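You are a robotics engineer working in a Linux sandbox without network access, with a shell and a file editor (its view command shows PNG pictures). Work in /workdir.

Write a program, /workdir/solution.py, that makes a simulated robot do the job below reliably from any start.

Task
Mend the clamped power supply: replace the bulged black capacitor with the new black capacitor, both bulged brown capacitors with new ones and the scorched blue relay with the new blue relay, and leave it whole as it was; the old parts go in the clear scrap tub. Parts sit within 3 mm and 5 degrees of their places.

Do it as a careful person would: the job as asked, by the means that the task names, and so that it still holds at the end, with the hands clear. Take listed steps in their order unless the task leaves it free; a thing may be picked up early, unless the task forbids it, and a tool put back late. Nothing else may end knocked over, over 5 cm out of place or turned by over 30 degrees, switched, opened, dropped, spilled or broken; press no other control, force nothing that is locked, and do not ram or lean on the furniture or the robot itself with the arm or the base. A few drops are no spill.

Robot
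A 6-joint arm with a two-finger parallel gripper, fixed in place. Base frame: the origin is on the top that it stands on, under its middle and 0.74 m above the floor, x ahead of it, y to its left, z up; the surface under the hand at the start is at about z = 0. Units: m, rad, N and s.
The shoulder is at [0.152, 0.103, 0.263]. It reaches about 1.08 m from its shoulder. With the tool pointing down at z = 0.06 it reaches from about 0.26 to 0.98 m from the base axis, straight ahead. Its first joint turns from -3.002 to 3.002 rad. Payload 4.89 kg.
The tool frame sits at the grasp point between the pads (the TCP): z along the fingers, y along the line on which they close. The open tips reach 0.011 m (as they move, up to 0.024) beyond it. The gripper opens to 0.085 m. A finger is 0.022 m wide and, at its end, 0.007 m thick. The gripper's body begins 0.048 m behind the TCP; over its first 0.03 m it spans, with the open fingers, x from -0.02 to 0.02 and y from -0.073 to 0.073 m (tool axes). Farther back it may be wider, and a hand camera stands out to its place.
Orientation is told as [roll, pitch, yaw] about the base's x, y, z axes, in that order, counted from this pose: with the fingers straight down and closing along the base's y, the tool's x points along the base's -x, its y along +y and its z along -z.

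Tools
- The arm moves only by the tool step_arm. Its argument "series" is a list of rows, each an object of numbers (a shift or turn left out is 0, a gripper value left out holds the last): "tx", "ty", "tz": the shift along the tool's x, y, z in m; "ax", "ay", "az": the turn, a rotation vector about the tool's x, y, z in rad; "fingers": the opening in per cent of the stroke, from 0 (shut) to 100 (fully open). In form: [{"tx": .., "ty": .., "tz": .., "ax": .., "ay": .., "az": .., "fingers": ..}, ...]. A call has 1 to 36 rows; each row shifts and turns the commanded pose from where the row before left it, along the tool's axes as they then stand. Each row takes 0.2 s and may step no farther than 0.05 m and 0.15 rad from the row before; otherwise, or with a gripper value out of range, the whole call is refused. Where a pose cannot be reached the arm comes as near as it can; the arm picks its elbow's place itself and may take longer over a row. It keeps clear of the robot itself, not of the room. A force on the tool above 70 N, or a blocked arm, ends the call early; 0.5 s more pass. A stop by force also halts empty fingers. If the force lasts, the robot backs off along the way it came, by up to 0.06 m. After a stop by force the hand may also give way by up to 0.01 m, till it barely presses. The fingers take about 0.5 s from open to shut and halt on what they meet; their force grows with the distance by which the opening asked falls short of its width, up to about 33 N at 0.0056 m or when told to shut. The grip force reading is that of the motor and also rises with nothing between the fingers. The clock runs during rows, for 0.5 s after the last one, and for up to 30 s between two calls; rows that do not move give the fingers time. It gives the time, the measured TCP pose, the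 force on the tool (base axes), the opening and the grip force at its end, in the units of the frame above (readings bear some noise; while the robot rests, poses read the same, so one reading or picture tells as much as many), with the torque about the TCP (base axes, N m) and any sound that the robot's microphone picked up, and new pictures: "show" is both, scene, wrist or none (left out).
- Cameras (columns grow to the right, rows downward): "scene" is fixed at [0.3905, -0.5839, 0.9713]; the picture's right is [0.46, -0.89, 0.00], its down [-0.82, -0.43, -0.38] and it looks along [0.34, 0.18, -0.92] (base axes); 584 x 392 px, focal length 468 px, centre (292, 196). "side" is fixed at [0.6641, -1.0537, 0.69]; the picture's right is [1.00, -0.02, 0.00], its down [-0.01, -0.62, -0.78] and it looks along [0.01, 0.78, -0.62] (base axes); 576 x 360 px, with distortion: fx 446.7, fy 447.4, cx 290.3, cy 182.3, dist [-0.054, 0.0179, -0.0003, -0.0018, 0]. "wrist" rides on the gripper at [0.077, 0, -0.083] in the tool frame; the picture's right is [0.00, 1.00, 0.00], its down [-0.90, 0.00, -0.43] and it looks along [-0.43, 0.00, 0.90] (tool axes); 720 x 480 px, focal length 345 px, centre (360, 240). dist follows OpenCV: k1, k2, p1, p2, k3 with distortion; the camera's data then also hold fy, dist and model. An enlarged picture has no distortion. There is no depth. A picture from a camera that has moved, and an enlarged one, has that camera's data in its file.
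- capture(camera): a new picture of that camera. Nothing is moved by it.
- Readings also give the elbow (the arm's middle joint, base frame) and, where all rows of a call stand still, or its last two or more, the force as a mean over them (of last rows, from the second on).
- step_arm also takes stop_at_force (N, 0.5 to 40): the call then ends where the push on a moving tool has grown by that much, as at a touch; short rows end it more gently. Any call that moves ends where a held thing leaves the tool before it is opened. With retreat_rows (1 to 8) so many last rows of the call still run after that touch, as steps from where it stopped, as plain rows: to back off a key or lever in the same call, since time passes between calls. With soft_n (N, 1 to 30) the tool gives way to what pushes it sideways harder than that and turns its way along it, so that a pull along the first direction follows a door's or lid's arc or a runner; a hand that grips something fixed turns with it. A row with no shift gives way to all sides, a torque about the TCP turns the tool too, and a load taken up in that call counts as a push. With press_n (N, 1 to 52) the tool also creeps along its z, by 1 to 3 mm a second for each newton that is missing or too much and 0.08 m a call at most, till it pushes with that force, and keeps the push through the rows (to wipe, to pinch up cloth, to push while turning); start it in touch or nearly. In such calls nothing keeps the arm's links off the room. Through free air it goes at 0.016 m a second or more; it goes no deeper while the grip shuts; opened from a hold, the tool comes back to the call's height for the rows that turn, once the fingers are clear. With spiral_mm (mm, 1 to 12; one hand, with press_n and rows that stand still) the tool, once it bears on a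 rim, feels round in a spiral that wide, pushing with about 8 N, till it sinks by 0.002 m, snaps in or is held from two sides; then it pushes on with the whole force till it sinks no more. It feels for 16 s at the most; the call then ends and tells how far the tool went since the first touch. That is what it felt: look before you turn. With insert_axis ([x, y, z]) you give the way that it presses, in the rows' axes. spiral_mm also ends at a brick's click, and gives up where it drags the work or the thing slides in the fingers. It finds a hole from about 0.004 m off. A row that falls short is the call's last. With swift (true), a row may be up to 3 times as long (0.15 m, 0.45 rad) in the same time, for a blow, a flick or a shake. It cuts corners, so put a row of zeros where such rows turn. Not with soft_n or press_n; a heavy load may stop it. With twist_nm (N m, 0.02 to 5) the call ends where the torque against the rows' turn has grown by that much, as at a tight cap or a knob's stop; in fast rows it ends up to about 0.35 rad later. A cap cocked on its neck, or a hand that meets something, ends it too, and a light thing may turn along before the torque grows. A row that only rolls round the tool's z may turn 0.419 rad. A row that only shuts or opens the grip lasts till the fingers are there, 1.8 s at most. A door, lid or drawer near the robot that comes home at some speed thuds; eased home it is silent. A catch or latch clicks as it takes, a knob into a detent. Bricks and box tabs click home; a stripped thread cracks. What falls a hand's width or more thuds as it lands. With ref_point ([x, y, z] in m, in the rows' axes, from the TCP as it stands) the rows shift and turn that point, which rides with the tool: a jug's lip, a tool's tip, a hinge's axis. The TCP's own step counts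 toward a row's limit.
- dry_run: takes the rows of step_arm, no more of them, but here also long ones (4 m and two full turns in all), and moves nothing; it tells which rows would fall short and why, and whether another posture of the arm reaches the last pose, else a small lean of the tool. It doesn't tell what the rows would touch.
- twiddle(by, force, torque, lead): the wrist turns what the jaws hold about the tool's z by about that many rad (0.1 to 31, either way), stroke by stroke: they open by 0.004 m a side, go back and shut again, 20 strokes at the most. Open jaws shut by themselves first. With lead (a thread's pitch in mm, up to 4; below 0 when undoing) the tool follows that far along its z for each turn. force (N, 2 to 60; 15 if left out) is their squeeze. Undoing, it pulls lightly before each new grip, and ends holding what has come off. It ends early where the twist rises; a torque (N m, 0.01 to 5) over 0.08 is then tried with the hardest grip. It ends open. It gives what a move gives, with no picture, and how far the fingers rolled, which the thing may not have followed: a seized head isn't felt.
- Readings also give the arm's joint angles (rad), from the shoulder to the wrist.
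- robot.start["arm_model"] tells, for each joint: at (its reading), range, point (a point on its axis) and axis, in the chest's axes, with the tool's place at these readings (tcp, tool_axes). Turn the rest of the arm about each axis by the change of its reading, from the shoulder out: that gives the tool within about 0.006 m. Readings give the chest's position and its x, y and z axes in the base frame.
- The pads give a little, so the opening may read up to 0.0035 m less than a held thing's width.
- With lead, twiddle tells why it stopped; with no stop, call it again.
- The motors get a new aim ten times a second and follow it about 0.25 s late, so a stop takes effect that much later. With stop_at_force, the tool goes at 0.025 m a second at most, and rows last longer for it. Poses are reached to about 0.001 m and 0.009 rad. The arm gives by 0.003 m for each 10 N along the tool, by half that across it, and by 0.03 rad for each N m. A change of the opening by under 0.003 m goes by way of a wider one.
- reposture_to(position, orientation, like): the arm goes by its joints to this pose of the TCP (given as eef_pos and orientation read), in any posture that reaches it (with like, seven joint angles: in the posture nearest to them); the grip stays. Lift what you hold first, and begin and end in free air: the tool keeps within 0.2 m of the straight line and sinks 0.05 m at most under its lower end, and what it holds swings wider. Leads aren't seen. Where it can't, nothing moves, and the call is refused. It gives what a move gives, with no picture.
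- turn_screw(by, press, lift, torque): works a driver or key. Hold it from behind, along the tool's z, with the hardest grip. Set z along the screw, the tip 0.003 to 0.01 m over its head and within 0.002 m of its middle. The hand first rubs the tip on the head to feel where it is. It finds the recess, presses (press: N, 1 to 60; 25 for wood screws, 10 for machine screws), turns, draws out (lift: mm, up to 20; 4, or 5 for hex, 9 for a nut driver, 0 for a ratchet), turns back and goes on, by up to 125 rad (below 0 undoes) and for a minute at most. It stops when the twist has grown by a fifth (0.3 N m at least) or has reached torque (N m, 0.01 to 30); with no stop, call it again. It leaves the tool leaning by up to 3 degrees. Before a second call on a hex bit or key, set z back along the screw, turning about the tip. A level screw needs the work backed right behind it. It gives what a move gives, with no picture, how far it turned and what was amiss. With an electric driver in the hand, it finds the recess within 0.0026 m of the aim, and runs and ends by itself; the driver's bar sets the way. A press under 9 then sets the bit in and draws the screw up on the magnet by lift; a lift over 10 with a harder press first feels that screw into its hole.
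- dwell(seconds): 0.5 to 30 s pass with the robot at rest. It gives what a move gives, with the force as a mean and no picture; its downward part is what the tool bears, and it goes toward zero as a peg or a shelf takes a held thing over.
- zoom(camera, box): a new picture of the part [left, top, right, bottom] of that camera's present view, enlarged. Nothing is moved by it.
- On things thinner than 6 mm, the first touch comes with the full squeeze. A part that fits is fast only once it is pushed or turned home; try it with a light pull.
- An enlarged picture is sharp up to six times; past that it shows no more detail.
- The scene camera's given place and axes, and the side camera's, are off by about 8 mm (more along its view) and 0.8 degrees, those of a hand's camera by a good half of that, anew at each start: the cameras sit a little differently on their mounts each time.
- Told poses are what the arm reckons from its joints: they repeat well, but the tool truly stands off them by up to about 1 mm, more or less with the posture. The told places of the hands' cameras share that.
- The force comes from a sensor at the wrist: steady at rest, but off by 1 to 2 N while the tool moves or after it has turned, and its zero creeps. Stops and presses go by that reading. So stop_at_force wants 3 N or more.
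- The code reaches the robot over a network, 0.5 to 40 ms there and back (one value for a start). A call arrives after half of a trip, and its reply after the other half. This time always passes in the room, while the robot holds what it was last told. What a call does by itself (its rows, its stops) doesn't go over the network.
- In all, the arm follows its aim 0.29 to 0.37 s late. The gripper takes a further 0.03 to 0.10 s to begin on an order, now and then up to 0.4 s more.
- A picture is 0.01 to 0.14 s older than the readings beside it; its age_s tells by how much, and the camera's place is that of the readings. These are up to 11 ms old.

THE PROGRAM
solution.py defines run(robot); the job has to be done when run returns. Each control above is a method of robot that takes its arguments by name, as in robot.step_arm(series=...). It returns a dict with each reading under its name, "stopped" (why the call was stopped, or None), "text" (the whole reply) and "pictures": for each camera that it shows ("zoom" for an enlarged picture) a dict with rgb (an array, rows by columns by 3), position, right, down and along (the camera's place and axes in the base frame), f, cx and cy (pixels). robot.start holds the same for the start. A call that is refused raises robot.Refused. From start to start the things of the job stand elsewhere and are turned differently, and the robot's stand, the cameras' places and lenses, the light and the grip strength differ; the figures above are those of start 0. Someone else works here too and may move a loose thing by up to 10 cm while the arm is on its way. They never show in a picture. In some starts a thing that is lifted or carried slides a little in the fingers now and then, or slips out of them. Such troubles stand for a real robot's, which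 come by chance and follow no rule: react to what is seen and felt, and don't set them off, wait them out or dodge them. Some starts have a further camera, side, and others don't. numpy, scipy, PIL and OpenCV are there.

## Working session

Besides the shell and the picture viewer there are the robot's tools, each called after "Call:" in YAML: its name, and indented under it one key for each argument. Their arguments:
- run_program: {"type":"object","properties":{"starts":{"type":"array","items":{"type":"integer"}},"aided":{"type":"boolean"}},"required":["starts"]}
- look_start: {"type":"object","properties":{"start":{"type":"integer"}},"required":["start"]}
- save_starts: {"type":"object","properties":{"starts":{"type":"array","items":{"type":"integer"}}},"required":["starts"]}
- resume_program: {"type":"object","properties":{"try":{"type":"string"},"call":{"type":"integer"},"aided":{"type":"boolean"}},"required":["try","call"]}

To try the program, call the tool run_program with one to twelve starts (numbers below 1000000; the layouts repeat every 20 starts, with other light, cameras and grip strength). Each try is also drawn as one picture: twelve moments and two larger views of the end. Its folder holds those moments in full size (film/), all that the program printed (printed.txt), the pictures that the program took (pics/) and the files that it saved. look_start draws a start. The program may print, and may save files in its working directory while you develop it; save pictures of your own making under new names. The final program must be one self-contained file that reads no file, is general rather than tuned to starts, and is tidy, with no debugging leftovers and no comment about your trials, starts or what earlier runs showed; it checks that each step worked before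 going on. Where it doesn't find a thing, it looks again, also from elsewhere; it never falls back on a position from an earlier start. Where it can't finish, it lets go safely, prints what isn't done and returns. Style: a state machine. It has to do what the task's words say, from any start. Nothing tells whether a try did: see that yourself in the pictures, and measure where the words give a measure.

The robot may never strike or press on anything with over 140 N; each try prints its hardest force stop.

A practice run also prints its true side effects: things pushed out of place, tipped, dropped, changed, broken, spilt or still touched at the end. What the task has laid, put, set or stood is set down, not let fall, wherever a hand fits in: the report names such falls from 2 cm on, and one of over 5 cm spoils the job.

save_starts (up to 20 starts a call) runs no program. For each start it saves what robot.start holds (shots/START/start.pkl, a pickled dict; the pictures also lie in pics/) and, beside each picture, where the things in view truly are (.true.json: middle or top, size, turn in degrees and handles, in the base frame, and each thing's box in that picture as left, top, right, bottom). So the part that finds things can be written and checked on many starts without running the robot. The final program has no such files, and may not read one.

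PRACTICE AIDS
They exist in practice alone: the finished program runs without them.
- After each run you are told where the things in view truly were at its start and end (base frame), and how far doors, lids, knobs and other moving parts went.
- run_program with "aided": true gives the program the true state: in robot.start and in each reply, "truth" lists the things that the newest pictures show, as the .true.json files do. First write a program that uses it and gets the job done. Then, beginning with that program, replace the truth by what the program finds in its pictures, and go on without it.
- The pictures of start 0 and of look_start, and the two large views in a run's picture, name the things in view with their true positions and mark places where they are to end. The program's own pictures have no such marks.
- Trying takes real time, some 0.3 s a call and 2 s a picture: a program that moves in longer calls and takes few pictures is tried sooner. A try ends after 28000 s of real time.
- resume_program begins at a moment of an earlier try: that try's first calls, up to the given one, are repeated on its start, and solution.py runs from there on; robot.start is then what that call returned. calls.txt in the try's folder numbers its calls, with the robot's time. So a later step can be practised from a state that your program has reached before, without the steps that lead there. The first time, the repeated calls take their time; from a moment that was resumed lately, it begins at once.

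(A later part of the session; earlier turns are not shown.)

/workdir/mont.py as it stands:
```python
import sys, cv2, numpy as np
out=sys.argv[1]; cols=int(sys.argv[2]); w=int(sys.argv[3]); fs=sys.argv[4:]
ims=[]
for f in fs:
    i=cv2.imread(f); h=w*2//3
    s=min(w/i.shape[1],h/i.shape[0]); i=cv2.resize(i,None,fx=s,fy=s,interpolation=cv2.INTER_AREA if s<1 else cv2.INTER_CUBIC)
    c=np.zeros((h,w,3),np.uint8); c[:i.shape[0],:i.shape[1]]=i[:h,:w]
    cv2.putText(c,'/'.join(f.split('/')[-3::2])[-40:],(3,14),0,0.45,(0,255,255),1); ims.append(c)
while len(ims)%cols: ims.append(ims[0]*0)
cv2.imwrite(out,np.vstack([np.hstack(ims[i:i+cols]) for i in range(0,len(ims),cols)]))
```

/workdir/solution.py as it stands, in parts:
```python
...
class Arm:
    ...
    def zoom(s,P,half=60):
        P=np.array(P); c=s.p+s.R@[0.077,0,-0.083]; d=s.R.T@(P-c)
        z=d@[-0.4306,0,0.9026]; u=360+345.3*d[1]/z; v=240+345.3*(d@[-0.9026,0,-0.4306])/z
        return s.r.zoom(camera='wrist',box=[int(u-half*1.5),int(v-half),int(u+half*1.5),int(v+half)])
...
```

```bash
cd /workdir; python3 - <<'E'
import re
for l in open('runs/004_start20/printed.txt'):
    m=re.match(r"(\w+).*? t ([\d.]+) \[(.*?)\] \[(.*?)\] F \[(.*?)\] w ([\d.]+) ([\d.]+)",l)
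    if not m: print(l.strip()[:80]); continue
    h=re.findall(r'heard: (\w+)',l)
    p=[float(x) for x in m[3].split(',')]; F=[float(x) for x in m[5].split(',')]
    print('%s z%.1f F%.0f%s'%(m[1][:2],p[2]*1000,F[2],h or ''),end=' | ')
E
python3 mont.py pics/a.png 2 640 $(ls runs/004_start20/pics/*zoom*.png | head -3) runs/004_start20/film.png
```

```text
t 0.0 [0.4915, -0.2502, 0.2801] [0.0, 0.0, 0.0] F [0.0, 0.0, 0.0] w 0.0853 0.0 N
go z118.9 F1 | go z118.8 F0 | go z59.8 F0 | go z58.8 F0 | gr z59.2 F1 | re z70.8 F-0['pop'] | TEST bulged brown capacitor (0, 0) 0
re z70.7 F-0 | re z66.6 F-0 | re z64.0 F3 | re z62.1 F7 | re z58.9 F10['snap'] | re z58.8 F19 | re z71.0 F-1['pop'] | re z70.9 F-1 | TEST bulged brown capacitor (0.001, 0) 0
re z70.8 F-0 | re z66.6 F-0 | re z64.1 F4 | re z62.1 F7 | re z59.1 F10['snap'] | re z59.1 F20 | re z70.5 F-1['pop'] | re z70.4 F-0 | TEST bulged brown capacitor (0, 0.002) 0
re z70.8 F-0 | re z66.8 F-0 | re z64.8 F5 | re z64.7 F14 | re z64.5 F23 | re z60.6 F22 | re z70.5 F-1 | re z70.3 F-0 | TEST bulged brown capacitor (0.003, 0) 0
re z70.3 F-0 | re z66.8 F-0 | re z62.6 F-0 | re z60.7 F4 | re z60.6 F14 | re z60.3 F23 | re z70.5 F-1 | re z70.4 F-1 | TEST bulged brown capacitor (0, 0) 0.1
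re z70.4 F-0 | re z67.0 F-0 | re z62.8 F0 | re z61.9 F7 | re z60.8 F13 | re z54.6 F9['snap'] | re z70.5 F-1['pop'] | re z70.4 F-1 | TEST bulged brown capacitor (0, 0) 0.2
re z71.0 F-0 | re z66.5 F0 | re z63.2 F-0 | re z61.3 F5 | re z60.3 F12 | re z57.2 F13 | re z70.7 F-0 | re z70.6 F-0 | re z59.9 F21 | re z60.1 F1 | gr z58.9 F0 | go z118.3 F-0 | go z113.4 F0 | go z113.3 F-0 | go z53.3 F2 | go z53.3 F3 | gr z54.1 F5 | re z64.2 F-1['pop'] | TEST scorched blue relay (0, 0) 0
re z64.2 F-1 | re z60.1 F0 | re z56.5 F-0 | re z54.3 F5['snap'] | re z54.3 F16 | re z54.2 F25 | re z64.0 F-1['pop'] | re z64.0 F-1 | TEST scorched blue relay (0.001, 0) 0
re z63.9 F-0 | re z60.3 F-1 | re z59.3 F7 | re z59.2 F15 | re z59.1 F25 | re z55.1 F25 | re z64.1 F-0 | re z64.4 F0 | TEST scorched blue relay (0, 0.002) 0
re z64.1 F0 | re z60.2 F1 | re z56.6 F0 | re z55.2 F7 | re z55.1 F17 | re z55.1 F25 | re z63.9 F-1 | re z64.2 F-0 | TEST scorched blue relay (0.003, 0) 0
re z64.0 F-1 | re z60.4 F-0 | re z56.2 F0 | re z55.3 F8 | re z55.2 F17 | re z54.9 F25 | re z64.5 F-1 | re z64.4 F-0 | TEST scorched blue relay (0, 0) 0.1
re z64.3 F-0 | re z60.2 F0 | re z56.2 F0 | re z54.3 F5 | re z54.1 F15 | re z54.1 F23 | re z64.2 F-1 | re z64.3 F-0 | TEST scorched blue relay (0, 0) 0.2
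re z64.1 F-0 | re z60.5 F0 | re z56.2 F0 | re z54.6 F7 | re z54.6 F15 | re z54.6 F24 | re z64.5 F-0 | re z64.5 F-0 | re z53.9 F26 | re z54.0 F5 | gr z53.9 F0 | go z111.1 F-0 | go z124.0 F-0 | go z124.2 F0 | go z64.5 F0 | go z63.2 F0 | gr z63.5 F0 | re z75.7 F-1['pop'] | TEST bulged black capacitor (0, 0) 0
re z75.6 F-0 | re z71.2 F-0 | re z68.4 F3 | re z66.2 F7 | re z63.4 F10['snap'] | re z63.3 F21 | re z75.7 F-0['pop'] | re z75.5 F-0 | TEST bulged black capacitor (0.001, 0) 0
re z75.2 F-1 | re z71.5 F0 | re z68.6 F4 | re z65.9 F8 | re z63.3 F9['snap'] | re z63.3 F19 | re z75.9 F-0['pop'] | re z75.6 F-1 | TEST bulged black capacitor (0, 0.002) 0
re z75.2 F-0 | re z72.0 F-0 | re z69.4 F4 | re z69.3 F14 | re z69.1 F23 | re z64.7 F22 | re z75.7 F-0 | re z75.3 F-1 | TEST bulged black capacitor (0.003, 0) 0
re z75.3 F-0 | re z71.4 F-0 | re z67.3 F-0 | re z64.9 F4 | re z64.8 F14 | re z64.7 F23 | re z75.3 F-0 | re z75.2 F-0 | TEST bulged black capacitor (0, 0) 0.1
re z75.9 F-1 | re z71.6 F-0 | re z67.6 F-0 | re z64.6 F4 | re z64.4 F13 | re z61.8 F16 | re z75.4 F-0 | re z75.3 F-0 | TEST bulged black capacitor (0, 0) 0.2
re z75.0 F-0 | re z71.5 F0 | re z67.2 F-0 | re z63.9 F2 | re z63.8 F11 | re z63.7 F21 | re z75.1 F-1 | re z75.0 F-0 | re z63.7 F20 | re z63.8 F1 | gr z63.9 F0 | go z123.7 F-0 | 
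```

View /workdir/pics/a.png

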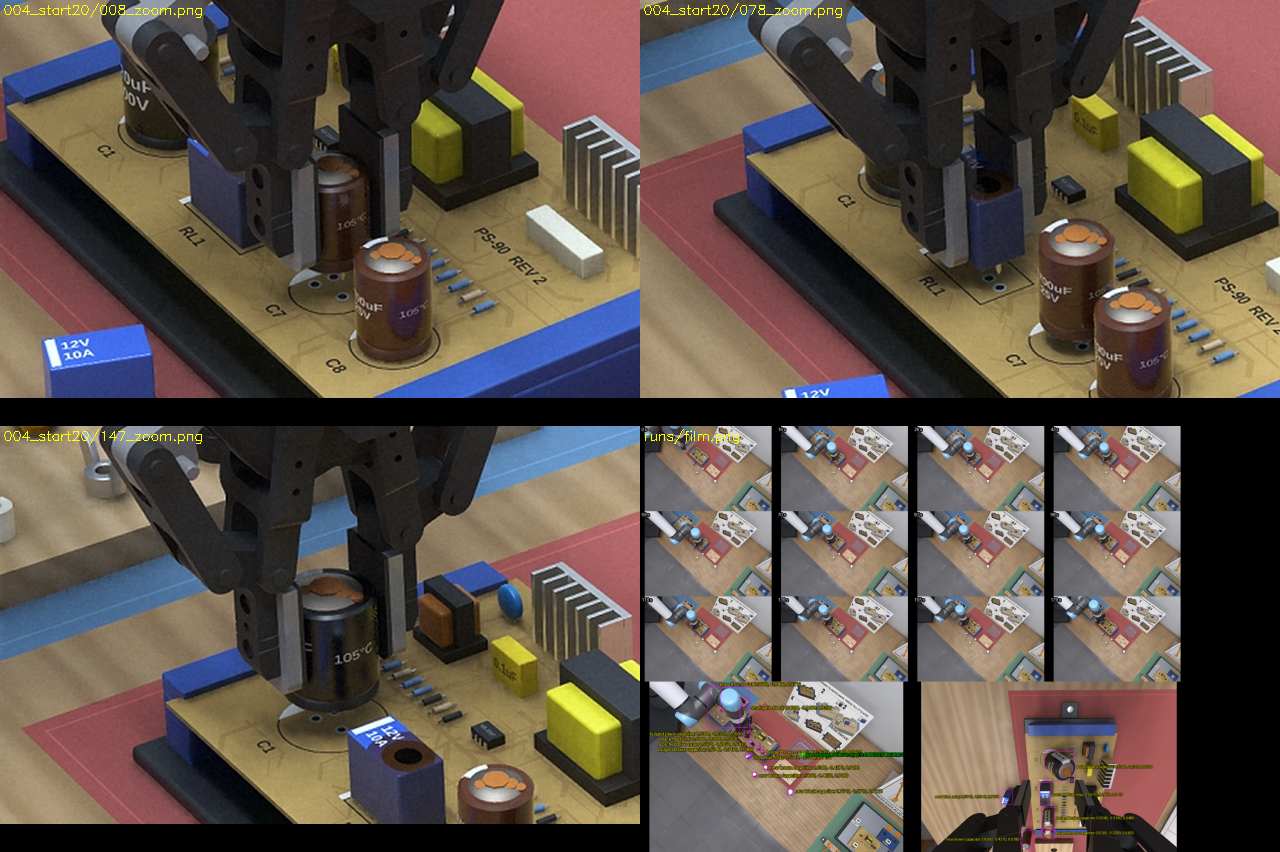

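```bash
mkdir -p /workdir/src; cd /workdir; cat > src/a_base.py <<'E'
"""Mends the clamped power supply: swaps its three capacitors and its relay.

Lengths are in metres and angles in radians.  The station frame has its origin on the bench
under the relay's place, x along the row of parts (away from the black capacitor) and y toward
the instruction card.  A part's frame has its origin in the middle of its top face, z up and
its white stripe toward -x.
"""
import itertools
from dataclasses import dataclass

import cv2
import numpy as np
from scipy.optimize import least_squares
from scipy.spatial.transform import Rotation

UP = np.array([0.0, 0.0, 1.0])
FINGERS_DOWN = np.diag([-1.0, 1.0, -1.0])
STROKE = 0.085


class Trouble(Exception):
    """A step did not work."""


# ---------------------------------------------------------------------------- geometry

def wrap(angle):
    return (angle + np.pi) % (2 * np.pi) - np.pi


def unit(v):
    return v / np.maximum(np.linalg.norm(v, axis=-1, keepdims=True), 1e-12)


def rot_z(a):
    c, s = np.cos(a), np.sin(a)
    return np.array([[c, -s, 0.0], [s, c, 0.0], [0.0, 0.0, 1.0]])


def rot_y(a):
    c, s = np.cos(a), np.sin(a)
    return np.array([[c, 0.0, s], [0.0, 1.0, 0.0], [-s, 0.0, c]])


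def rot_vec(v):
    return cv2.Rodrigues(np.asarray(v, float))[0]


def vec_of(R):
    return Rotation.from_matrix(R).as_rotvec()


def hand_axes(yaw, lean=0.0):
    """Tool axes with the camera behind the heading `yaw` and the fingers leaning ahead by `lean`."""
    return rot_z(yaw) @ rot_y(-lean) @ FINGERS_DOWN


def grid(*axes):
    return np.stack(np.meshgrid(*axes, indexing="ij"), -1).reshape(-1, len(axes))


def circle(radius, z=0.0, n=72):
    a = np.arange(n) * 2 * np.pi / n
    return np.c_[radius * np.cos(a), radius * np.sin(a), np.full(n, z)]


class Pose:
    """A place `p` and axes `R`."""

    def __init__(self, p=(0.0, 0.0, 0.0), R=np.eye(3)):
        self.p, self.R = np.array(p, float), np.array(R, float)

    def __matmul__(self, other):
        return Pose(self.p + self.R @ other.p, self.R @ other.R)

    def inv(self):
        return Pose(-self.R.T @ self.p, self.R.T)

    def out(self, points):
        """From this frame into its parent."""
        return np.asarray(points, float) @ self.R.T + self.p

    def into(self, points):
        return (np.asarray(points, float) - self.p) @ self.R

    def shifted(self, d):
        return Pose(self.p + d, self.R)

    def at_height(self, z):
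        return Pose([self.p[0], self.p[1], z], self.R)

    def nudged(self, x):
        """Shifted and turned by the six numbers `x`, in its own axes."""
        return self @ Pose(x[:3], rot_vec(x[3:6]))

    @property
    def yaw(self):
        return float(np.arctan2(-self.R[0, 1], self.R[1, 1]))


def level(x, y, z, yaw):
    return Pose([x, y, z], rot_z(yaw))


# ---------------------------------------------------------------------------- the arm

class Kinematics:
    """Closed-form joint angles of the arm in the posture in which it starts."""

    def __init__(self, start):
        model = start["arm_model"]
        point = np.array(model["point"])
        self.foot = np.array(start["chest position"]) + point[0]
        side = np.array(model["axis"][1])
        link = [b - a for a, b in zip(point[2:], point[3:])]
        self.upper, self.fore = (np.linalg.norm(v - side * (v @ side)) for v in link[:2])
        self.wrist = np.linalg.norm(link[3])
        self.offset = (point[6] - point[0]) @ side
        self.hand = np.linalg.norm(np.array(model["tcp"]) - point[6])
        self.range = np.array(model["range"])[[0, 1, 3, 4, 5, 6]]

    def solve(self, pose, spare=0.002):
        """Joint angles and the corners of the arm, or None where the pose is out of reach."""
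        x, z = pose.R[:, 0], pose.R[:, 2]
        outer = pose.p - self.hand * z - self.foot
        span = np.hypot(outer[0], outer[1])
        if span < 2 * self.offset:
            return None
        q1 = np.arctan2(outer[1], outer[0]) - np.arcsin(self.offset / span)
        ahead, side = rot_z(q1)[:, 0], rot_z(q1)[:, 1]
        if abs(z @ side) > 0.95:
            return None
        link = unit(np.cross(z, side))
        inner = outer - self.wrist * link
        r, h = inner @ ahead, inner[2]
        reach = np.hypot(r, h)
        if not 0.25 < reach < self.upper + self.fore - spare:
            return None
        q3 = np.arccos((reach ** 2 - self.upper ** 2 - self.fore ** 2) / (2 * self.upper * self.fore))
        q2 = np.arctan2(r, h) - np.arctan2(self.fore * np.sin(q3), self.upper + self.fore * np.cos(q3))
        q4 = q2 + q3 - np.arctan2(-link[2], link @ ahead)
        q6 = np.arctan2(-np.cross(link, x) @ z, -link @ x)
        q = np.array([q1, q2, q3, q4, np.arccos(z @ side), q6])
        if (q < self.range[:, 0] + 0.04).any() or (q > self.range[:, 1] - 0.04).any():
            return None
        elbow = self.upper * (np.sin(q2) * ahead + np.cos(q2) * UP)
        return q, self.foot + np.array([elbow, r * ahead + h * UP, inner, outer])

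    def reaches(self, pose, spare=0.002):
        return self.solve(pose, spare) is not None

    def bearing(self, p):
        """The heading of the arm when the hand hangs over `p`."""
        d = p - self.foot
        return np.arctan2(d[1], d[0]) - np.arcsin(self.offset / max(np.hypot(d[0], d[1]), 2 * self.offset))


def opening(width):
    return float(np.clip(100 * width / STROKE, 0, 100))


class Arm:
    """Straight moves of the hand, and the latest readings."""

    def __init__(self, robot):
        self.robot = robot
        self.kinematics = Kinematics(robot.start)
        self.read(robot.start)

    def read(self, reply):
        self.reply = reply
        self.pose = Pose(reply["eef_pos"], Rotation.from_euler("xyz", reply["orientation"]).as_matrix() @ FINGERS_DOWN)
        self.width = reply["gripper_width"]
        self.force = np.array(reply["wrist_force"])
        self.stopped = reply["stopped"]
        return reply

    def send(self, rows, **options):
        for i in range(0, len(rows), 36):
            self.read(self.robot.step_arm(series=rows[i:i + 36], **options))
            if self.stopped:
                break

    def line(self, start, goal, step):
        """Poses from `start` to `goal`; the wrist turns the way round that its joint allows."""
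        bearing = self.kinematics.bearing
        a, b = bearing(start.p), bearing(goal.p)
        turn = wrap(goal.yaw - start.yaw)
        if abs(turn) > 0.1:
            ends = [self.kinematics.solve(pose, -1e-9 + 2e-4) for pose in (start, goal)]
            if all(ends):
                wanted = (ends[1][0][0] - ends[1][0][5]) - (ends[0][0][0] - ends[0][0][5])
            else:
                wanted = b + wrap(goal.yaw - b) - a - wrap(start.yaw - a)
            turn += 2 * np.pi * np.round((wanted - turn) / (2 * np.pi))
        rest = vec_of((rot_z(turn) @ start.R).T @ goal.R)
        n = int(max(1, np.ceil(np.linalg.norm(goal.p - start.p) / step),
                    np.ceil(np.hypot(abs(turn), np.linalg.norm(rest)) / 0.13)))
        return [Pose(start.p + t * (goal.p - start.p), rot_z(t * turn) @ start.R @ rot_vec(t * rest))
                for t in np.arange(1, n + 1) / n]

    def rows_through(self, poses, width=None):
        rows, last = [], self.pose
        for pose in poses:
            step = last.inv() @ pose
            rows.append(dict(zip(("tx", "ty", "tz", "ax", "ay", "az"), map(float, [*step.p, *vec_of(step.R)]))))
            last = pose
        if width is not None:
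            rows[0]["fingers"] = opening(width)
        return rows

    def move(self, *goals, width=None, step=0.04, rest=0, **options):
        """Goes through the goals in straight lines, then stands still for `rest` rows."""
        poses = [self.pose]
        for goal in goals:
            poses += self.line(poses[-1], goal, step)
        self.send(self.rows_through(poses[1:], width) + [{"tz": 0.0}] * rest, **options)

    def shift(self, d, **options):
        self.move(self.pose.shifted(np.asarray(d, float)), **options)

    def grip(self, width):
        self.send([{"fingers": opening(width)}])
E
cat > src/b_view.py <<'E'


# ---------------------------------------------------------------------------- pictures

class View:
    """A picture with the pose of its camera (x right, y down, z along the view)."""

    def __init__(self, picture, correction=Pose()):
        axes = np.array([picture["right"], picture["down"], picture["along"]], float).T
        u, _, vt = np.linalg.svd(axes)
        self.told = Pose(picture["position"], u @ vt)
        self.pose = self.told @ correction
        self.rgb = np.ascontiguousarray(picture["rgb"], np.uint8)
        self.f = np.array([picture["f"], picture.get("fy") or picture["f"]], float)
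        self.centre = np.array([picture["cx"], picture["cy"]]) - 0.5
        self.size = np.array(self.rgb.shape[1::-1])
        self.mask = np.ones(self.rgb.shape[:2], np.float32)

    def pixels(self, points):
        q = self.pose.into(points)
        return q[..., :2] / np.maximum(q[..., 2:], 1e-4) * self.f + self.centre

    def rays(self, pixels):
        xy = (np.asarray(pixels, float) - self.centre) / self.f
        return np.concatenate([xy, np.ones_like(xy[..., :1])], -1) @ self.pose.R.T

    def on_level(self, pixels, z):
        rays = self.rays(pixels)
        return self.pose.p + rays * (z - self.pose.p[2]) / rays[..., 2:]

    def sees(self, points):
        return sample(self.mask, self.pixels(points)) > 0.99

    def plan(self, frame, box, cell, image=None):
        """The picture as seen straight down on the plane of `frame`: columns along x, rows along y."""
        x, y = np.meshgrid(np.arange(box[0], box[2], cell), np.arange(box[1], box[3], cell))
        return sample(self.rgb if image is None else image, self.pixels(frame.out(np.dstack([x, y, 0 * x]))))


def sample(image, pixels):
    """Values of `image` at fractional pixels; zero outside."""
    flat = np.clip(pixels, -9, 9999).reshape(-1, 2).astype(np.float32)
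    n = len(flat)
    padded = np.zeros((-(-n // 1024) * 1024, 2), np.float32)
    padded[:n] = flat
    values = cv2.remap(image, padded.reshape(-1, 1024, 2), None, cv2.INTER_LINEAR)
    return values.reshape((-1,) + image.shape[2:])[:n].reshape(pixels.shape[:-1] + image.shape[2:])
E
cat > src/x_collect.py <<'E'

import pickle, time
def run(robot):
    arm=Arm(robot); kin=arm.kinematics
    T=robot.start['truth']
    mount=arm.pose.inv()@View(robot.start['pictures']['wrist']).told
    print(mount.p, mount.R.round(4).tolist(), kin.solve(arm.pose)[0].round(3), robot.start['joint angles'])
    rel=[t for t in T if t['name']=='scorched blue relay'][0]
    S=level(rel['centre'][0],rel['centre'][1],0,np.radians(rel['yaw']))
    log=[]
    def rec(tag,o,cam):
        log.append(dict(tag=tag,pic=o['pictures'][cam],eef=o['eef_pos'],ori=o['orientation'],w=o['gripper_width'],truth=o.get('truth')))
    def aim(P,yaw,lean,dist,up=0.12):
        R=hand_axes(yaw,lean); ray=R@mount.R@unit(np.array([0,-up,1.]))
        return Pose(P-dist*ray-R@mount.p,R)
    def goto(g,**kw):
        if not kin.reaches(g): print('unreach',g.p); return False
        arm.move(g,rest=2,**kw)
        if arm.stopped: print(arm.stopped)
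        return True
    t0=time.time()
    rec('scene',robot.capture(camera='scene'),'scene')
    arm.move(arm.pose.at_height(0.25))
    c=S.out([0.01,0.03,0.03])
    for dy,lean,dist in [(0,-0.2,0.24),(0,-0.65,0.22),(-1.3,-0.2,0.24),(0,0.15,0.26),(1.2,-0.1,0.24),(2.0,-0.1,0.26)]:
        if goto(aim(c,S.yaw+dy,lean,dist)):
            e=arm.reply['eef_pos'],arm.reply['orientation']
            rec('cal',robot.capture(camera='wrist'),'wrist')
    rec('calzoom',robot.zoom(camera='wrist',box=[270,140,450,260]),'zoom')
    for x,y in [(-0.05,0.10),(-0.05,-0.12),(0.15,-0.12),(0.15,0.10),(0.35,0.10),(0.35,-0.12)]:
        for lean in (-0.2,-0.1,0,0.1,0.2,0.3,0.4):
            g=aim(S.out([x,y,0]),S.yaw,lean,0.36,0.1)
            if kin.reaches(g): break
        if goto(g): rec('survey',robot.capture(camera='wrist'),'wrist')
    tub=[t for t in T if t['name']=='tub']
    for t in T:
        if not t['name'].startswith('new') or 'block' in t['name']: continue
        P=np.array(t['centre'])
        b=kin.bearing(P)
        for dy,lean0 in ((0,-0.3),(-1.2,0.0),(1.2,0.0)):
            for lean,d2,dist in itertools.product((0,0.15,0.3,0.45,0.6),(1,0.6,0.3),(0.2,)):
                g=aim(P,b+dy*d2,lean0+lean,dist,0.15)
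                if kin.reaches(g): break
            if goto(g):
                u=View(robot.start['pictures']['wrist']); u.pose=arm.pose@mount
                px=u.pixels(P).round().astype(int)
                rec('near '+t['name'],robot.zoom(camera='wrist',box=[int(px[0]-105),int(px[1]-70),int(px[0]+105),int(px[1]+70)]),'zoom')
                log[-1]['thing']=t
    pickle.dump(dict(log=log,start={k:v for k,v in robot.start.items()}),open('data.pkl','wb'))
    print('real',time.time()-t0)
E
cat src/a_base.py src/b_view.py src/x_collect.py > solution.py
```

```text
(no output)
```

Call:
run_program:
  starts: [3,7,10,14]
  aided: true

```text
start 3: the program crashed; ended at 0 s after 1 calls; force stops 0; side effects: none; picture: runs/005_start3/film.png
truly, at the start (base frame, m): new black capacitor middle [0.388, -0.204, 0.015], turned -80.0 degrees; new brown capacitor middle [0.793, -0.358, 0.018], turned 141.0 degrees; new brown capacitor middle [0.483, -0.376, 0.018], turned 82.0 degrees; new blue relay middle [0.422, -0.279, 0.015], turned -101.0 degrees; bulged black capacitor middle [0.419, -0.133, 0.045], turned -45.0 degrees; bulged brown capacitor middle [0.487, -0.209, 0.042], turned -45.0 degrees; bulged brown capacitor middle [0.51, -0.232, 0.042], turned -45.0 degrees; scorched blue relay middle [0.45, -0.179, 0.04], turned -45.0 degrees; tub top [0.743, -0.24, 0.004], turned -45.0 degrees; new parts block middle [0.64, -0.343, 0.007], turned -45.0 degrees
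truly, at the end (base frame, m): new black capacitor middle [0.388, -0.204, 0.015], turned -80.0 degrees; new brown capacitor middle [0.793, -0.358, 0.018], turned 141.0 degrees; new brown capacitor middle [0.483, -0.376, 0.018], turned 82.0 degrees; new blue relay middle [0.422, -0.279, 0.015], turned -101.0 degrees; bulged black capacitor middle [0.419, -0.133, 0.045], turned -45.0 degrees; bulged brown capacitor middle [0.487, -0.209, 0.042], turned -45.0 degrees; bulged brown capacitor middle [0.51, -0.232, 0.042], turned -45.0 degrees; scorched blue relay middle [0.45, -0.179, 0.04], turned -45.0 degrees; tub top [0.743, -0.24, 0.004], turned -45.0 degrees; new parts block middle [0.64, -0.343, 0.007], turned -45.0 degrees
[ 0.07680105 -0.0006118  -0.08269894] [[0.0001, -0.9025, -0.4307], [1.0, 0.0006, -0.001], [0.0011, -0.4307, 0.9025]] [-1.112  0.045  2.146  2.193  1.572 -1.114] [-1.112, 0.021, 0.0, 1.883, 1.906, 1.571, -1.114]
Traceback (most recent call last):
  File "solution.py", line 292, in run
    rec('scene',robot.capture(camera='scene'),'scene')
    ~~~^^^^^^^^^^^^^^^^^^^^^^^^^^^^^^^^^^^^^^^^^^^^^^^
  File "solution.py", line 282, in rec
    log.append(dict(tag=tag,pic=o['pictures'][cam],eef=o['eef_pos'],ori=o['orientation'],w=o['gripper_width'],truth=o.get('truth')))
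                                                       ~^^^^^^^^^^^
KeyError: 'eef_pos'

start 7: the program crashed; ended at 0 s after 1 calls; force stops 0; side effects: none; picture: runs/005_start7/film.png
truly, at the start (base frame, m): new black capacitor middle [0.709, -0.335, 0.015], turned -78.0 degrees; new brown capacitor middle [0.793, -0.196, 0.018], turned 120.0 degrees; new brown capacitor middle [0.795, -0.554, 0.018], turned 28.0 degrees; new blue relay middle [0.586, -0.406, 0.015], turned -4.0 degrees; bulged black capacitor middle [0.525, -0.239, 0.045], turned -45.0 degrees; bulged brown capacitor middle [0.593, -0.315, 0.042], turned -45.0 degrees; bulged brown capacitor middle [0.616, -0.338, 0.042], turned -45.0 degrees; scorched blue relay middle [0.557, -0.285, 0.04], turned -45.0 degrees; tub top [0.849, -0.346, 0.004], turned -45.0 degrees; white spacer middle [0.377, -0.123, 0.02], turned -45.0 degrees; white spacer middle [0.35, -0.095, 0.02], turned -45.0 degrees; wing nut middle [0.404, -0.086, 0.023], turned -45.0 degrees
truly, at the end (base frame, m): new black capacitor middle [0.709, -0.335, 0.015], turned -78.0 degrees; new brown capacitor middle [0.793, -0.196, 0.018], turned 120.0 degrees; new brown capacitor middle [0.795, -0.554, 0.018], turned 28.0 degrees; new blue relay middle [0.586, -0.406, 0.015], turned -4.0 degrees; bulged black capacitor middle [0.525, -0.239, 0.045], turned -45.0 degrees; bulged brown capacitor middle [0.593, -0.315, 0.042], turned -45.0 degrees; bulged brown capacitor middle [0.616, -0.338, 0.042], turned -45.0 degrees; scorched blue relay middle [0.557, -0.285, 0.04], turned -45.0 degrees; tub top [0.849, -0.346, 0.004], turned -45.0 degrees; white spacer middle [0.377, -0.123, 0.02], turned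 -45.0 degrees; white spacer middle [0.35, -0.095, 0.02], turned -45.0 degrees; wing nut middle [0.404, -0.086, 0.023], turned -45.0 degrees
[ 0.07748261  0.0001548  -0.08272256] [[-0.001, -0.9016, -0.4326], [1.0, -0.0004, -0.0014], [0.0011, -0.4326, 0.9016]] [-1.182  0.054  2.102  2.156  1.572 -1.184] [-1.183, 0.04, 0.0, 1.834, 1.874, 1.571, -1.185]
Traceback (most recent call last):
  File "solution.py", line 292, in run
    rec('scene',robot.capture(camera='scene'),'scene')
    ~~~^^^^^^^^^^^^^^^^^^^^^^^^^^^^^^^^^^^^^^^^^^^^^^^
  File "solution.py", line 282, in rec
    log.append(dict(tag=tag,pic=o['pictures'][cam],eef=o['eef_pos'],ori=o['orientation'],w=o['gripper_width'],truth=o.get('truth')))
                                                       ~^^^^^^^^^^^
KeyError: 'eef_pos'

start 10: the program crashed; ended at 0 s after 1 calls; force stops 0; side effects: none; picture: runs/005_start10/film.png
truly, at the start (base frame, m): new black capacitor middle [0.712, -0.576, 0.021], turned -33.0 degrees; new brown capacitor middle [0.906, -0.58, 0.018], turned 28.0 degrees; new brown capacitor middle [0.698, -0.248, 0.011], turned 16.0 degrees; new blue relay middle [0.617, -0.515, 0.015], turned 146.0 degrees; bulged black capacitor middle [0.56, -0.274, 0.045], turned -45.0 degrees; bulged brown capacitor middle [0.628, -0.35, 0.042], turned -45.0 degrees; bulged brown capacitor middle [0.651, -0.374, 0.042], turned -45.0 degrees; scorched blue relay middle [0.592, -0.32, 0.04], turned -45.0 degrees; tub top [0.884, -0.381, 0.004], turned -45.0 degrees; white spacer middle [0.413, -0.158, 0.02], turned -45.0 degrees; white spacer middle [0.385, -0.13, 0.02], turned -45.0 degrees; white spacer middle [0.357, -0.103, 0.02], turned -45.0 degrees; wing nut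 middle [0.44, -0.121, 0.023], turned -45.0 degrees; brass thumb nut middle [0.403, -0.085, 0.021], turned -45.0 degrees; white spacer middle [0.33, -0.075, 0.02], turned -45.0 degrees; black knob middle [0.472, -0.09, 0.022], turned -45.0 degrees
truly, at the end (base frame, m): new black capacitor middle [0.712, -0.576, 0.021], turned -33.0 degrees; new brown capacitor middle [0.906, -0.58, 0.018], turned 28.0 degrees; new brown capacitor middle [0.698, -0.248, 0.011], turned 16.0 degrees; new blue relay middle [0.617, -0.515, 0.015], turned 146.0 degrees; bulged black capacitor middle [0.56, -0.274, 0.045], turned -45.0 degrees; bulged brown capacitor middle [0.628, -0.35, 0.042], turned -45.0 degrees; bulged brown capacitor middle [0.651, -0.374, 0.042], turned -45.0 degrees; scorched blue relay middle [0.592, -0.32, 0.04], turned -45.0 degrees; tub top [0.884, -0.381, 0.004], turned -45.0 degrees; white spacer middle [0.413, -0.158, 0.02], turned -45.0 degrees; white spacer middle [0.385, -0.13, 0.02], turned -45.0 degrees; white spacer middle [0.357, -0.103, 0.02], turned -45.0 degrees; wing nut middle [0.44, -0.121, 0.023], turned -45.0 degrees; brass thumb nut middle [0.403, -0.085, 0.021], turned -45.0 degrees; white spacer middle [0.33, -0.075, 0.02], turned -45.0 degrees; black knob middle [0.472, -0.09, 0.022], turned -45.0 degrees
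[ 0.07723163  0.00046013 -0.08315638] [[-0.0003, -0.9029, -0.4298], [1.0, 0.0002, -0.0011], [0.0011, -0.4298, 0.9029]] [-1.015 -0.295  2.361  2.07   1.571 -1.019] [-1.016, -0.286, 0.0, 2.08, 1.798, 1.571, -1.019]
Traceback (most recent call last):
  File "solution.py", line 292, in run
    rec('scene',robot.capture(camera='scene'),'scene')
    ~~~^^^^^^^^^^^^^^^^^^^^^^^^^^^^^^^^^^^^^^^^^^^^^^^
  File "solution.py", line 282, in rec
    log.append(dict(tag=tag,pic=o['pictures'][cam],eef=o['eef_pos'],ori=o['orientation'],w=o['gripper_width'],truth=o.get('truth')))
                                                       ~^^^^^^^^^^^
KeyError: 'eef_pos'

start 14: the program crashed; ended at 0 s after 1 calls; force stops 0; side effects: none; picture: runs/005_start14/film.png
truly, at the start (base frame, m): new black capacitor middle [0.727, -0.338, 0.015], turned -50.0 degrees; new brown capacitor middle [0.646, -0.355, 0.018], turned -114.0 degrees; new brown capacitor middle [0.607, -0.498, 0.018], turned -142.0 degrees; new blue relay middle [0.82, -0.496, 0.015], turned 59.0 degrees; bulged black capacitor middle [0.489, -0.203, 0.045], turned -45.0 degrees; bulged brown capacitor middle [0.557, -0.28, 0.042], turned -45.0 degrees; bulged brown capacitor middle [0.581, -0.303, 0.042], turned -45.0 degrees; scorched blue relay middle [0.521, -0.249, 0.04], turned -45.0 degrees; tub top [0.817, -0.308, 0.004], turned -47.0 degrees; black heat sink middle [0.465, 0.045, 0.026], turned -45.0 degrees; orange blade fuse middle [0.424, 0.022, 0.017], turned -45.0 degrees; black knob middle [0.401, -0.019, 0.022], turned -45.0 degrees; blue filter capacitor middle [0.428, 0.081, 0.026], turned -45.0 degrees; black knob middle [0.364, 0.018, 0.022], turned -45.0 degrees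; wing nut middle [0.369, -0.051, 0.023], turned -45.0 degrees; red tone card middle [0.368, 0.077, 0.025], turned -45.0 degrees
truly, at the end (base frame, m): new black capacitor middle [0.727, -0.338, 0.015], turned -50.0 degrees; new brown capacitor middle [0.646, -0.355, 0.018], turned -114.0 degrees; new brown capacitor middle [0.607, -0.498, 0.018], turned -142.0 degrees; new blue relay middle [0.82, -0.496, 0.015], turned 59.0 degrees; bulged black capacitor middle [0.489, -0.203, 0.045], turned -45.0 degrees; bulged brown capacitor middle [0.557, -0.28, 0.042], turned -45.0 degrees; bulged brown capacitor middle [0.581, -0.303, 0.042], turned -45.0 degrees; scorched blue relay middle [0.521, -0.249, 0.04], turned -45.0 degrees; tub top [0.817, -0.308, 0.004], turned -47.0 degrees; black heat sink middle [0.465, 0.045, 0.026], turned -45.0 degrees; orange blade fuse middle [0.424, 0.022, 0.017], turned -45.0 degrees; black knob middle [0.401, -0.019, 0.022], turned -45.0 degrees; blue filter capacitor middle [0.428, 0.081, 0.026], turned -45.0 degrees; black knob middle [0.364, 0.018, 0.022], turned -45.0 degrees; wing nut middle [0.369, -0.051, 0.023], turned -45.0 degrees; red tone card middle [0.368, 0.077, 0.025], turned -45.0 degrees
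[ 0.07619985  0.0001524  -0.0833    ] [[-0.0026, -0.903, -0.4297], [1.0, -0.0027, -0.0002], [-0.001, -0.4297, 0.903]] [-0.336 -0.018  2.324  2.306  1.571 -0.338] [-0.337, -0.077, 0.0, 2.073, 1.997, 1.571, -0.337]
Traceback (most recent call last):
  File "solution.py", line 292, in run
    rec('scene',robot.capture(camera='scene'),'scene')
    ~~~^^^^^^^^^^^^^^^^^^^^^^^^^^^^^^^^^^^^^^^^^^^^^^^
  File "solution.py", line 282, in rec
    log.append(dict(tag=tag,pic=o['pictures'][cam],eef=o['eef_pos'],ori=o['orientation'],w=o['gripper_width'],truth=o.get('truth')))
                                                       ~^^^^^^^^^^^
KeyError: 'eef_pos'
```

```bash
cd /workdir; ls runs; ls runs/*start3; df -h . | tail -1
```

```text
002_start0
003_start0
004_start20
005_start10
005_start14
005_start3
005_start7
calls.txt
film
film.png
pics
printed.txt
solution.py
/dev/vda        252G  1.5G   80G   2% /
```

```bash
cd /workdir; python3 - <<'E'
s=open('src/a_base.py').read()
s=s.replace("self.wrist = np.linalg.norm(link[3])","self.wrist = abs(link[3] @ model[\"axis\"][5])")
s=s.replace("self.hand = np.linalg.norm(np.array(model[\"tcp\"]) - point[6])","self.hand = (model[\"tcp\"] - point[5]) @ model[\"axis\"][6]")
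s=s.replace("-1e-9 + 2e-4","1e-5")
open('src/a_base.py','w').write(s)
s=open('src/x_collect.py').read()
s=s.replace("eef=o['eef_pos'],ori=o['orientation'],w=o['gripper_width']","eef=arm.reply['eef_pos'],ori=arm.reply['orientation'],w=arm.width")
s=s.replace("    print(mount.p, mount.R.round(4).tolist(), kin.solve(arm.pose)[0].round(3), robot.start['joint angles'])\n","")
open('src/x_collect.py','w').write(s)
E
cat src/a_base.py src/b_view.py src/x_collect.py > solution.py; python3 - <<'E'
from solution import *
for s in (0,3,13):
    class R: start=pickle.load(open(f'shots/{s}/start.pkl','rb'))
    a=Arm(R); print(a.kinematics.solve(a.pose)[0].round(3),R.start['joint angles'],{k:np.round(v,4) for k,v in vars(a.kinematics).items() if k!='range'})
E
```

```text
[-0.73   0.083  1.724  1.809  1.572 -0.73 ] [-0.731, 0.084, 0.0, 1.724, 1.808, 1.571, -0.731] {'foot': array([ 6.01e-02, -1.00e-04,  2.63e-01]), 'upper': np.float64(0.425), 'fore': np.float64(0.392), 'wrist': np.float64(0.1), 'offset': np.float64(0.1339), 'hand': np.float64(0.2421)}
[-1.112  0.021  1.883  1.905  1.572 -1.114] [-1.112, 0.021, 0.0, 1.883, 1.906, 1.571, -1.114] {'foot': array([ 6.01e-02, -2.00e-04,  2.63e-01]), 'upper': np.float64(0.425), 'fore': np.float64(0.392), 'wrist': np.float64(0.1001), 'offset': np.float64(0.134), 'hand': np.float64(0.242)}
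[-0.787 -0.217  2.055  1.84   1.572 -0.787] [-0.787, -0.216, 0.0, 2.054, 1.838, 1.573, -0.787] {'foot': array([0.0601, 0.    , 0.2631]), 'upper': np.float64(0.4251), 'fore': np.float64(0.392), 'wrist': np.float64(0.1), 'offset': np.float64(0.1339), 'hand': np.float64(0.2421)}
```

Call:
run_program:
  starts: [3]
  aided: true

```text
start 3: the program ran to its end; ended at 78 s after 51 calls; force stops 0; side effects: none; picture: runs/006_start3/film.png
truly, at the start (base frame, m): new black capacitor middle [0.388, -0.204, 0.015], turned -80.0 degrees; new brown capacitor middle [0.793, -0.358, 0.018], turned 141.0 degrees; new brown capacitor middle [0.483, -0.376, 0.018], turned 82.0 degrees; new blue relay middle [0.422, -0.279, 0.015], turned -101.0 degrees; bulged black capacitor middle [0.419, -0.133, 0.045], turned -45.0 degrees; bulged brown capacitor middle [0.487, -0.209, 0.042], turned -45.0 degrees; bulged brown capacitor middle [0.51, -0.232, 0.042], turned -45.0 degrees; scorched blue relay middle [0.45, -0.179, 0.04], turned -45.0 degrees; tub top [0.743, -0.24, 0.004], turned -45.0 degrees; new parts block middle [0.64, -0.343, 0.007], turned -45.0 degrees
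truly, at the end (base frame, m): new black capacitor middle [0.388, -0.204, 0.015], turned -80.0 degrees; new brown capacitor middle [0.793, -0.358, 0.018], turned 141.0 degrees; new brown capacitor middle [0.483, -0.376, 0.018], turned 82.0 degrees; new blue relay middle [0.422, -0.279, 0.015], turned -101.0 degrees; bulged black capacitor middle [0.419, -0.133, 0.045], turned -45.0 degrees; bulged brown capacitor middle [0.487, -0.209, 0.042], turned -45.0 degrees; bulged brown capacitor middle [0.51, -0.232, 0.042], turned -45.0 degrees; scorched blue relay middle [0.45, -0.179, 0.04], turned -45.0 degrees; tub top [0.743, -0.24, 0.004], turned -45.0 degrees; new parts block middle [0.64, -0.343, 0.007], turned -45.0 degrees; white spacer middle [0.271, -0.017, 0.02], turned -45.0 degrees; clear scrap tub middle [0.743, -0.24, 0.023], turned -45.0 degrees; wing nut middle [0.298, 0.02, 0.023], turned -45.0 degrees; black knob middle [0.33, 0.052, 0.022], turned -45.0 degrees; white spacer middle [0.244, 0.011, 0.02], turned -45.0 degrees; brass thumb nut middle [0.262, 0.057, 0.021], turned -45.0 degrees
real 99.15387034416199
```

```bash
cd /workdir; ls runs/006_start3; python3 mont.py pics/a.png 3 500 $(ls runs/006_start3/pics/*wrist.png | sed -n 2,13p)
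```

```text
calls.txt
data.pkl
film
film.png
pics
printed.txt
solution.py
```

View /workdir/pics/a.png

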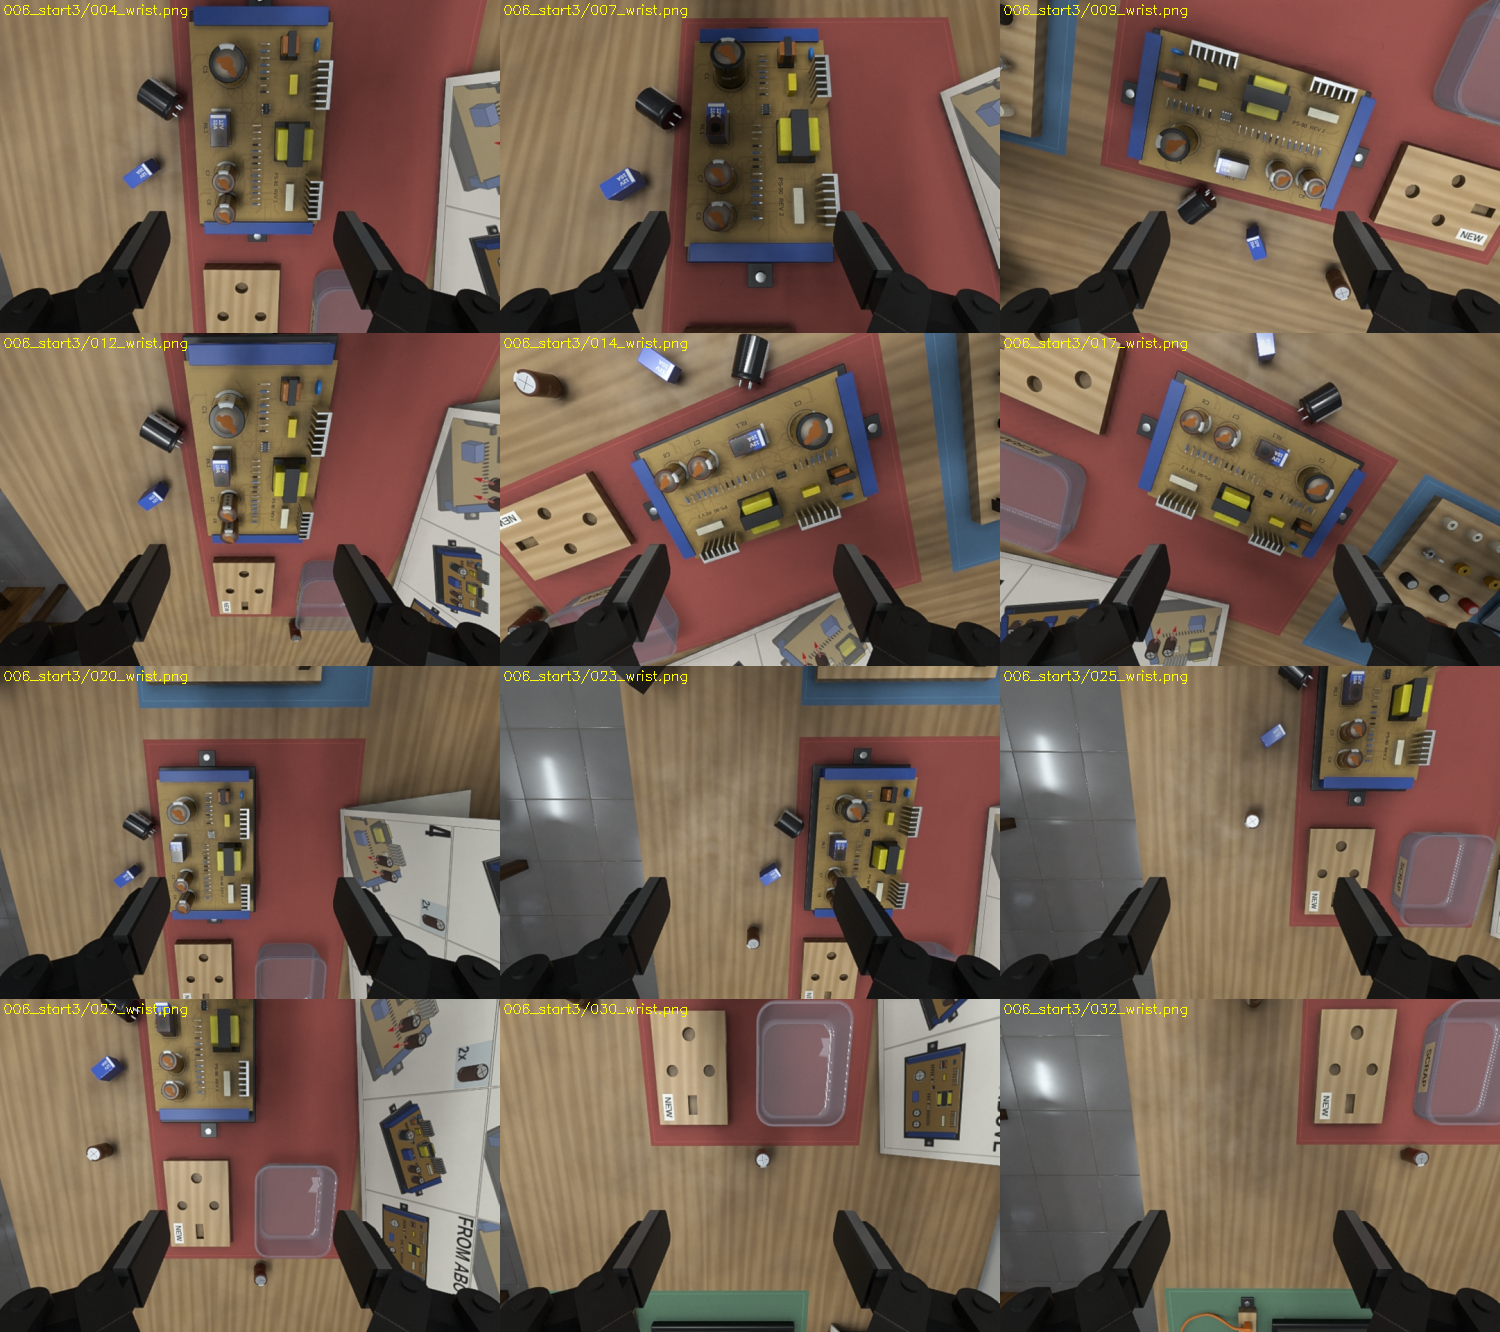

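```bash
cd /workdir; cat > src/c_calib.py <<'E'


# ---------------------------------------------------------------------------- the hand camera's mount

def matched_features(views, station):
    """Pairs of pixels that show the same spot of the station: (view, view, pixels, pixels)."""
    box, cell = (-0.13, -0.07, 0.15, 0.13), 0.0005
    plane = station.shifted(BOARD_Z * UP)
    sift = cv2.SIFT_create(nfeatures=1200, contrastThreshold=0.015, enable_precise_upscale=True)
    found = []
    for view in views:
        grey = cv2.cvtColor(view.plan(plane, box, cell), cv2.COLOR_RGB2GRAY)
        clear = cv2.erode((view.plan(plane, box, cell, view.mask) > 0.99).astype(np.uint8), np.ones((15, 15)))
        keys, traits = sift.detectAndCompute(grey, clear)
        flat = np.array([k.pt for k in keys]).reshape(-1, 2) * cell + box[:2]
        found.append((flat, view.pixels(plane.out(np.c_[flat, np.zeros(len(flat))])), traits))
    pairs = []
    for i, j in itertools.combinations(range(len(views)), 2):
        if min(len(found[i][0]), len(found[j][0])) < 10:
            continue
        near = np.linalg.norm(found[i][0][:, None] - found[j][0], axis=2) < 0.045
        best = cv2.BFMatcher().knnMatch(found[i][2], found[j][2], k=2, mask=near.astype(np.uint8))
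        good = np.array([(m[0].queryIdx, m[0].trainIdx) for m in best
                         if len(m) == 2 and m[0].distance < 0.75 * m[1].distance]).reshape(-1, 2)
        if len(good) >= 8:
            pairs.append((i, j, found[i][1][good[:, 0]], found[j][1][good[:, 1]]))
    return pairs


def calibrate(views, station):
    """The camera's true pose in its told frame, such that matched rays meet; None if they do not."""
    pairs = matched_features(views, station)
    if len(pairs) < len(views):
        return None

    def misses(x):
        for view in views:
            view.pose = view.told.nudged(x)
        gaps = []
        for i, j, a, b in pairs:
            normal = np.cross(views[i].rays(a), views[j].rays(b))
            gaps.append(unit(normal) @ (views[j].pose.p - views[i].pose.p))
        return np.r_[np.concatenate(gaps), x * np.repeat([0.01, 0.005], 3)]

    x = np.zeros(6)
    for scale in (0.002, 0.0006, 0.0002):
        x = least_squares(misses, x, loss="cauchy", f_scale=scale, x_scale=0.001).x
    met = np.abs(misses(x)) < 0.0003
    DEBUG.update(n=met.sum(), of=len(met), pairs=[(i, j, len(a)) for i, j, a, b in pairs], med=np.median(np.abs(misses(x))), x=x)
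    if met.sum() < 120 or met.mean() < 0.35:
        return None
    return Pose().nudged(x)
E
cat > dev.py <<'E'
import pickle, glob, time, sys, json
import numpy as np, cv2
DEBUG={}
BOARD_Z=0.030
for f in sorted(glob.glob('/workdir/src/[a-w]_*.py')): exec(compile(open(f).read(),f,'exec'))
def load(run):
    d=pickle.load(open(f'/workdir/runs/{run}/data.pkl','rb'))
    T=d['start']['truth']; rel=[t for t in T if t['name']=='scorched blue relay'][0]
    return d['log'],level(rel['centre'][0],rel['centre'][1],0,np.radians(rel['yaw'])),d['start']
def fmask(v):
    m=np.ones((480,720),np.float32)
    for s in (1,-1):
        cv2.fillPoly(m,[np.array([(360-s*x,y) for x,y in [(112,290),(170,290),(290,410),(370,410),(370,490),(160,490),(110,370)]],np.int32)],0)
    v.mask=m; return v
def save(n,rgb): cv2.imwrite(f'/workdir/pics/{n}.png',np.ascontiguousarray(rgb[...,::-1]) if rgb.ndim==3 else rgb)
np.set_printoptions(suppress=True,linewidth=160,precision=4)
E
cat > t1.py <<'E'
from dev import *
log,S,st=load('006_start3')
V=[fmask(View(l['pic'])) for l in log if l['tag']=='cal']
t=time.time(); c=calibrate(V,S); print(time.time()-t,DEBUG)
for k in range(6):
    calibrate(V[:k]+V[k+1:],S); print(DEBUG['x']*1000,DEBUG['n'],DEBUG['med']*1000)
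for l in log:
    if l['tag']=='cal':
        T=Pose(l['eef'],Rotation.from_euler('xyz',l['ori']).as_matrix()@FINGERS_DOWN); m=T.inv()@View(l['pic']).told
        print(m.p*1000,vec_of(m.R), l['pic']['age_s'])
V=[fmask(View(l['pic'],c)) for l in log if l['tag']=='cal']
ims=[v.plan(S.shifted(0.03*UP),(-0.14,-0.08,0.16,0.12),0.0004)[::-1] for v in V]
save('a',np.vstack([np.hstack([ims[0],ims[2]]),np.hstack([ims[4],np.mean(ims,0).astype(np.uint8)])]))
E
python3 t1.py
```

```text
1.5979528427124023 {'n': np.int64(805), 'of': 2000, 'pairs': [(0, 1, 122), (0, 2, 155), (0, 3, 165), (0, 4, 200), (0, 5, 166), (1, 2, 65), (1, 3, 76), (1, 4, 84), (1, 5, 95), (2, 3, 111), (2, 4, 119), (2, 5, 143), (3, 4, 102), (3, 5, 98), (4, 5, 293)], 'med': np.float64(0.0004225509139168899), 'x': array([-0.001 , -0.003 , -0.0034, -0.0131, -0.0008, -0.008 ])}
[ -1.2778  -3.4169  -5.0224 -15.8911   0.3481  -7.9328] 484 0.46729316010545735
[  -1.0317  -31.9284  249.647    -0.178    11.2555 -122.8442] 423 1.1220009311876384
[  -1.0317  -31.9284  249.647    -0.178    11.2555 -122.8442] 423 1.1220009311876384
[  -1.0317  -31.9284  249.647    -0.178    11.2555 -122.8442] 423 1.1220009311876384
[  -1.0317  -31.9284  249.647    -0.178    11.2555 -122.8442] 423 1.1220009311876384
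[  -1.0317  -31.9284  249.647    -0.178    11.2555 -122.8442] 423 1.1220009311876384
[ 76.0852  -0.2972 -82.8947] [-0.3488 -0.3509  1.5431] 0.041
[ 76.4451  -0.8386 -83.3891] [-0.3492 -0.3505  1.5426] 0.055
[ 76.3927   0.443  -83.1206] [-0.3501 -0.3494  1.5429] 0.035
[ 76.2099  -0.4577 -82.4905] [-0.3492 -0.3501  1.542 ] 0.035
[ 76.8142  -0.6935 -83.2793] [-0.3461 -0.3489  1.5433] 0.048
[ 78.032   -0.362  -83.0169] [-0.3479 -0.3487  1.5424] 0.038
```

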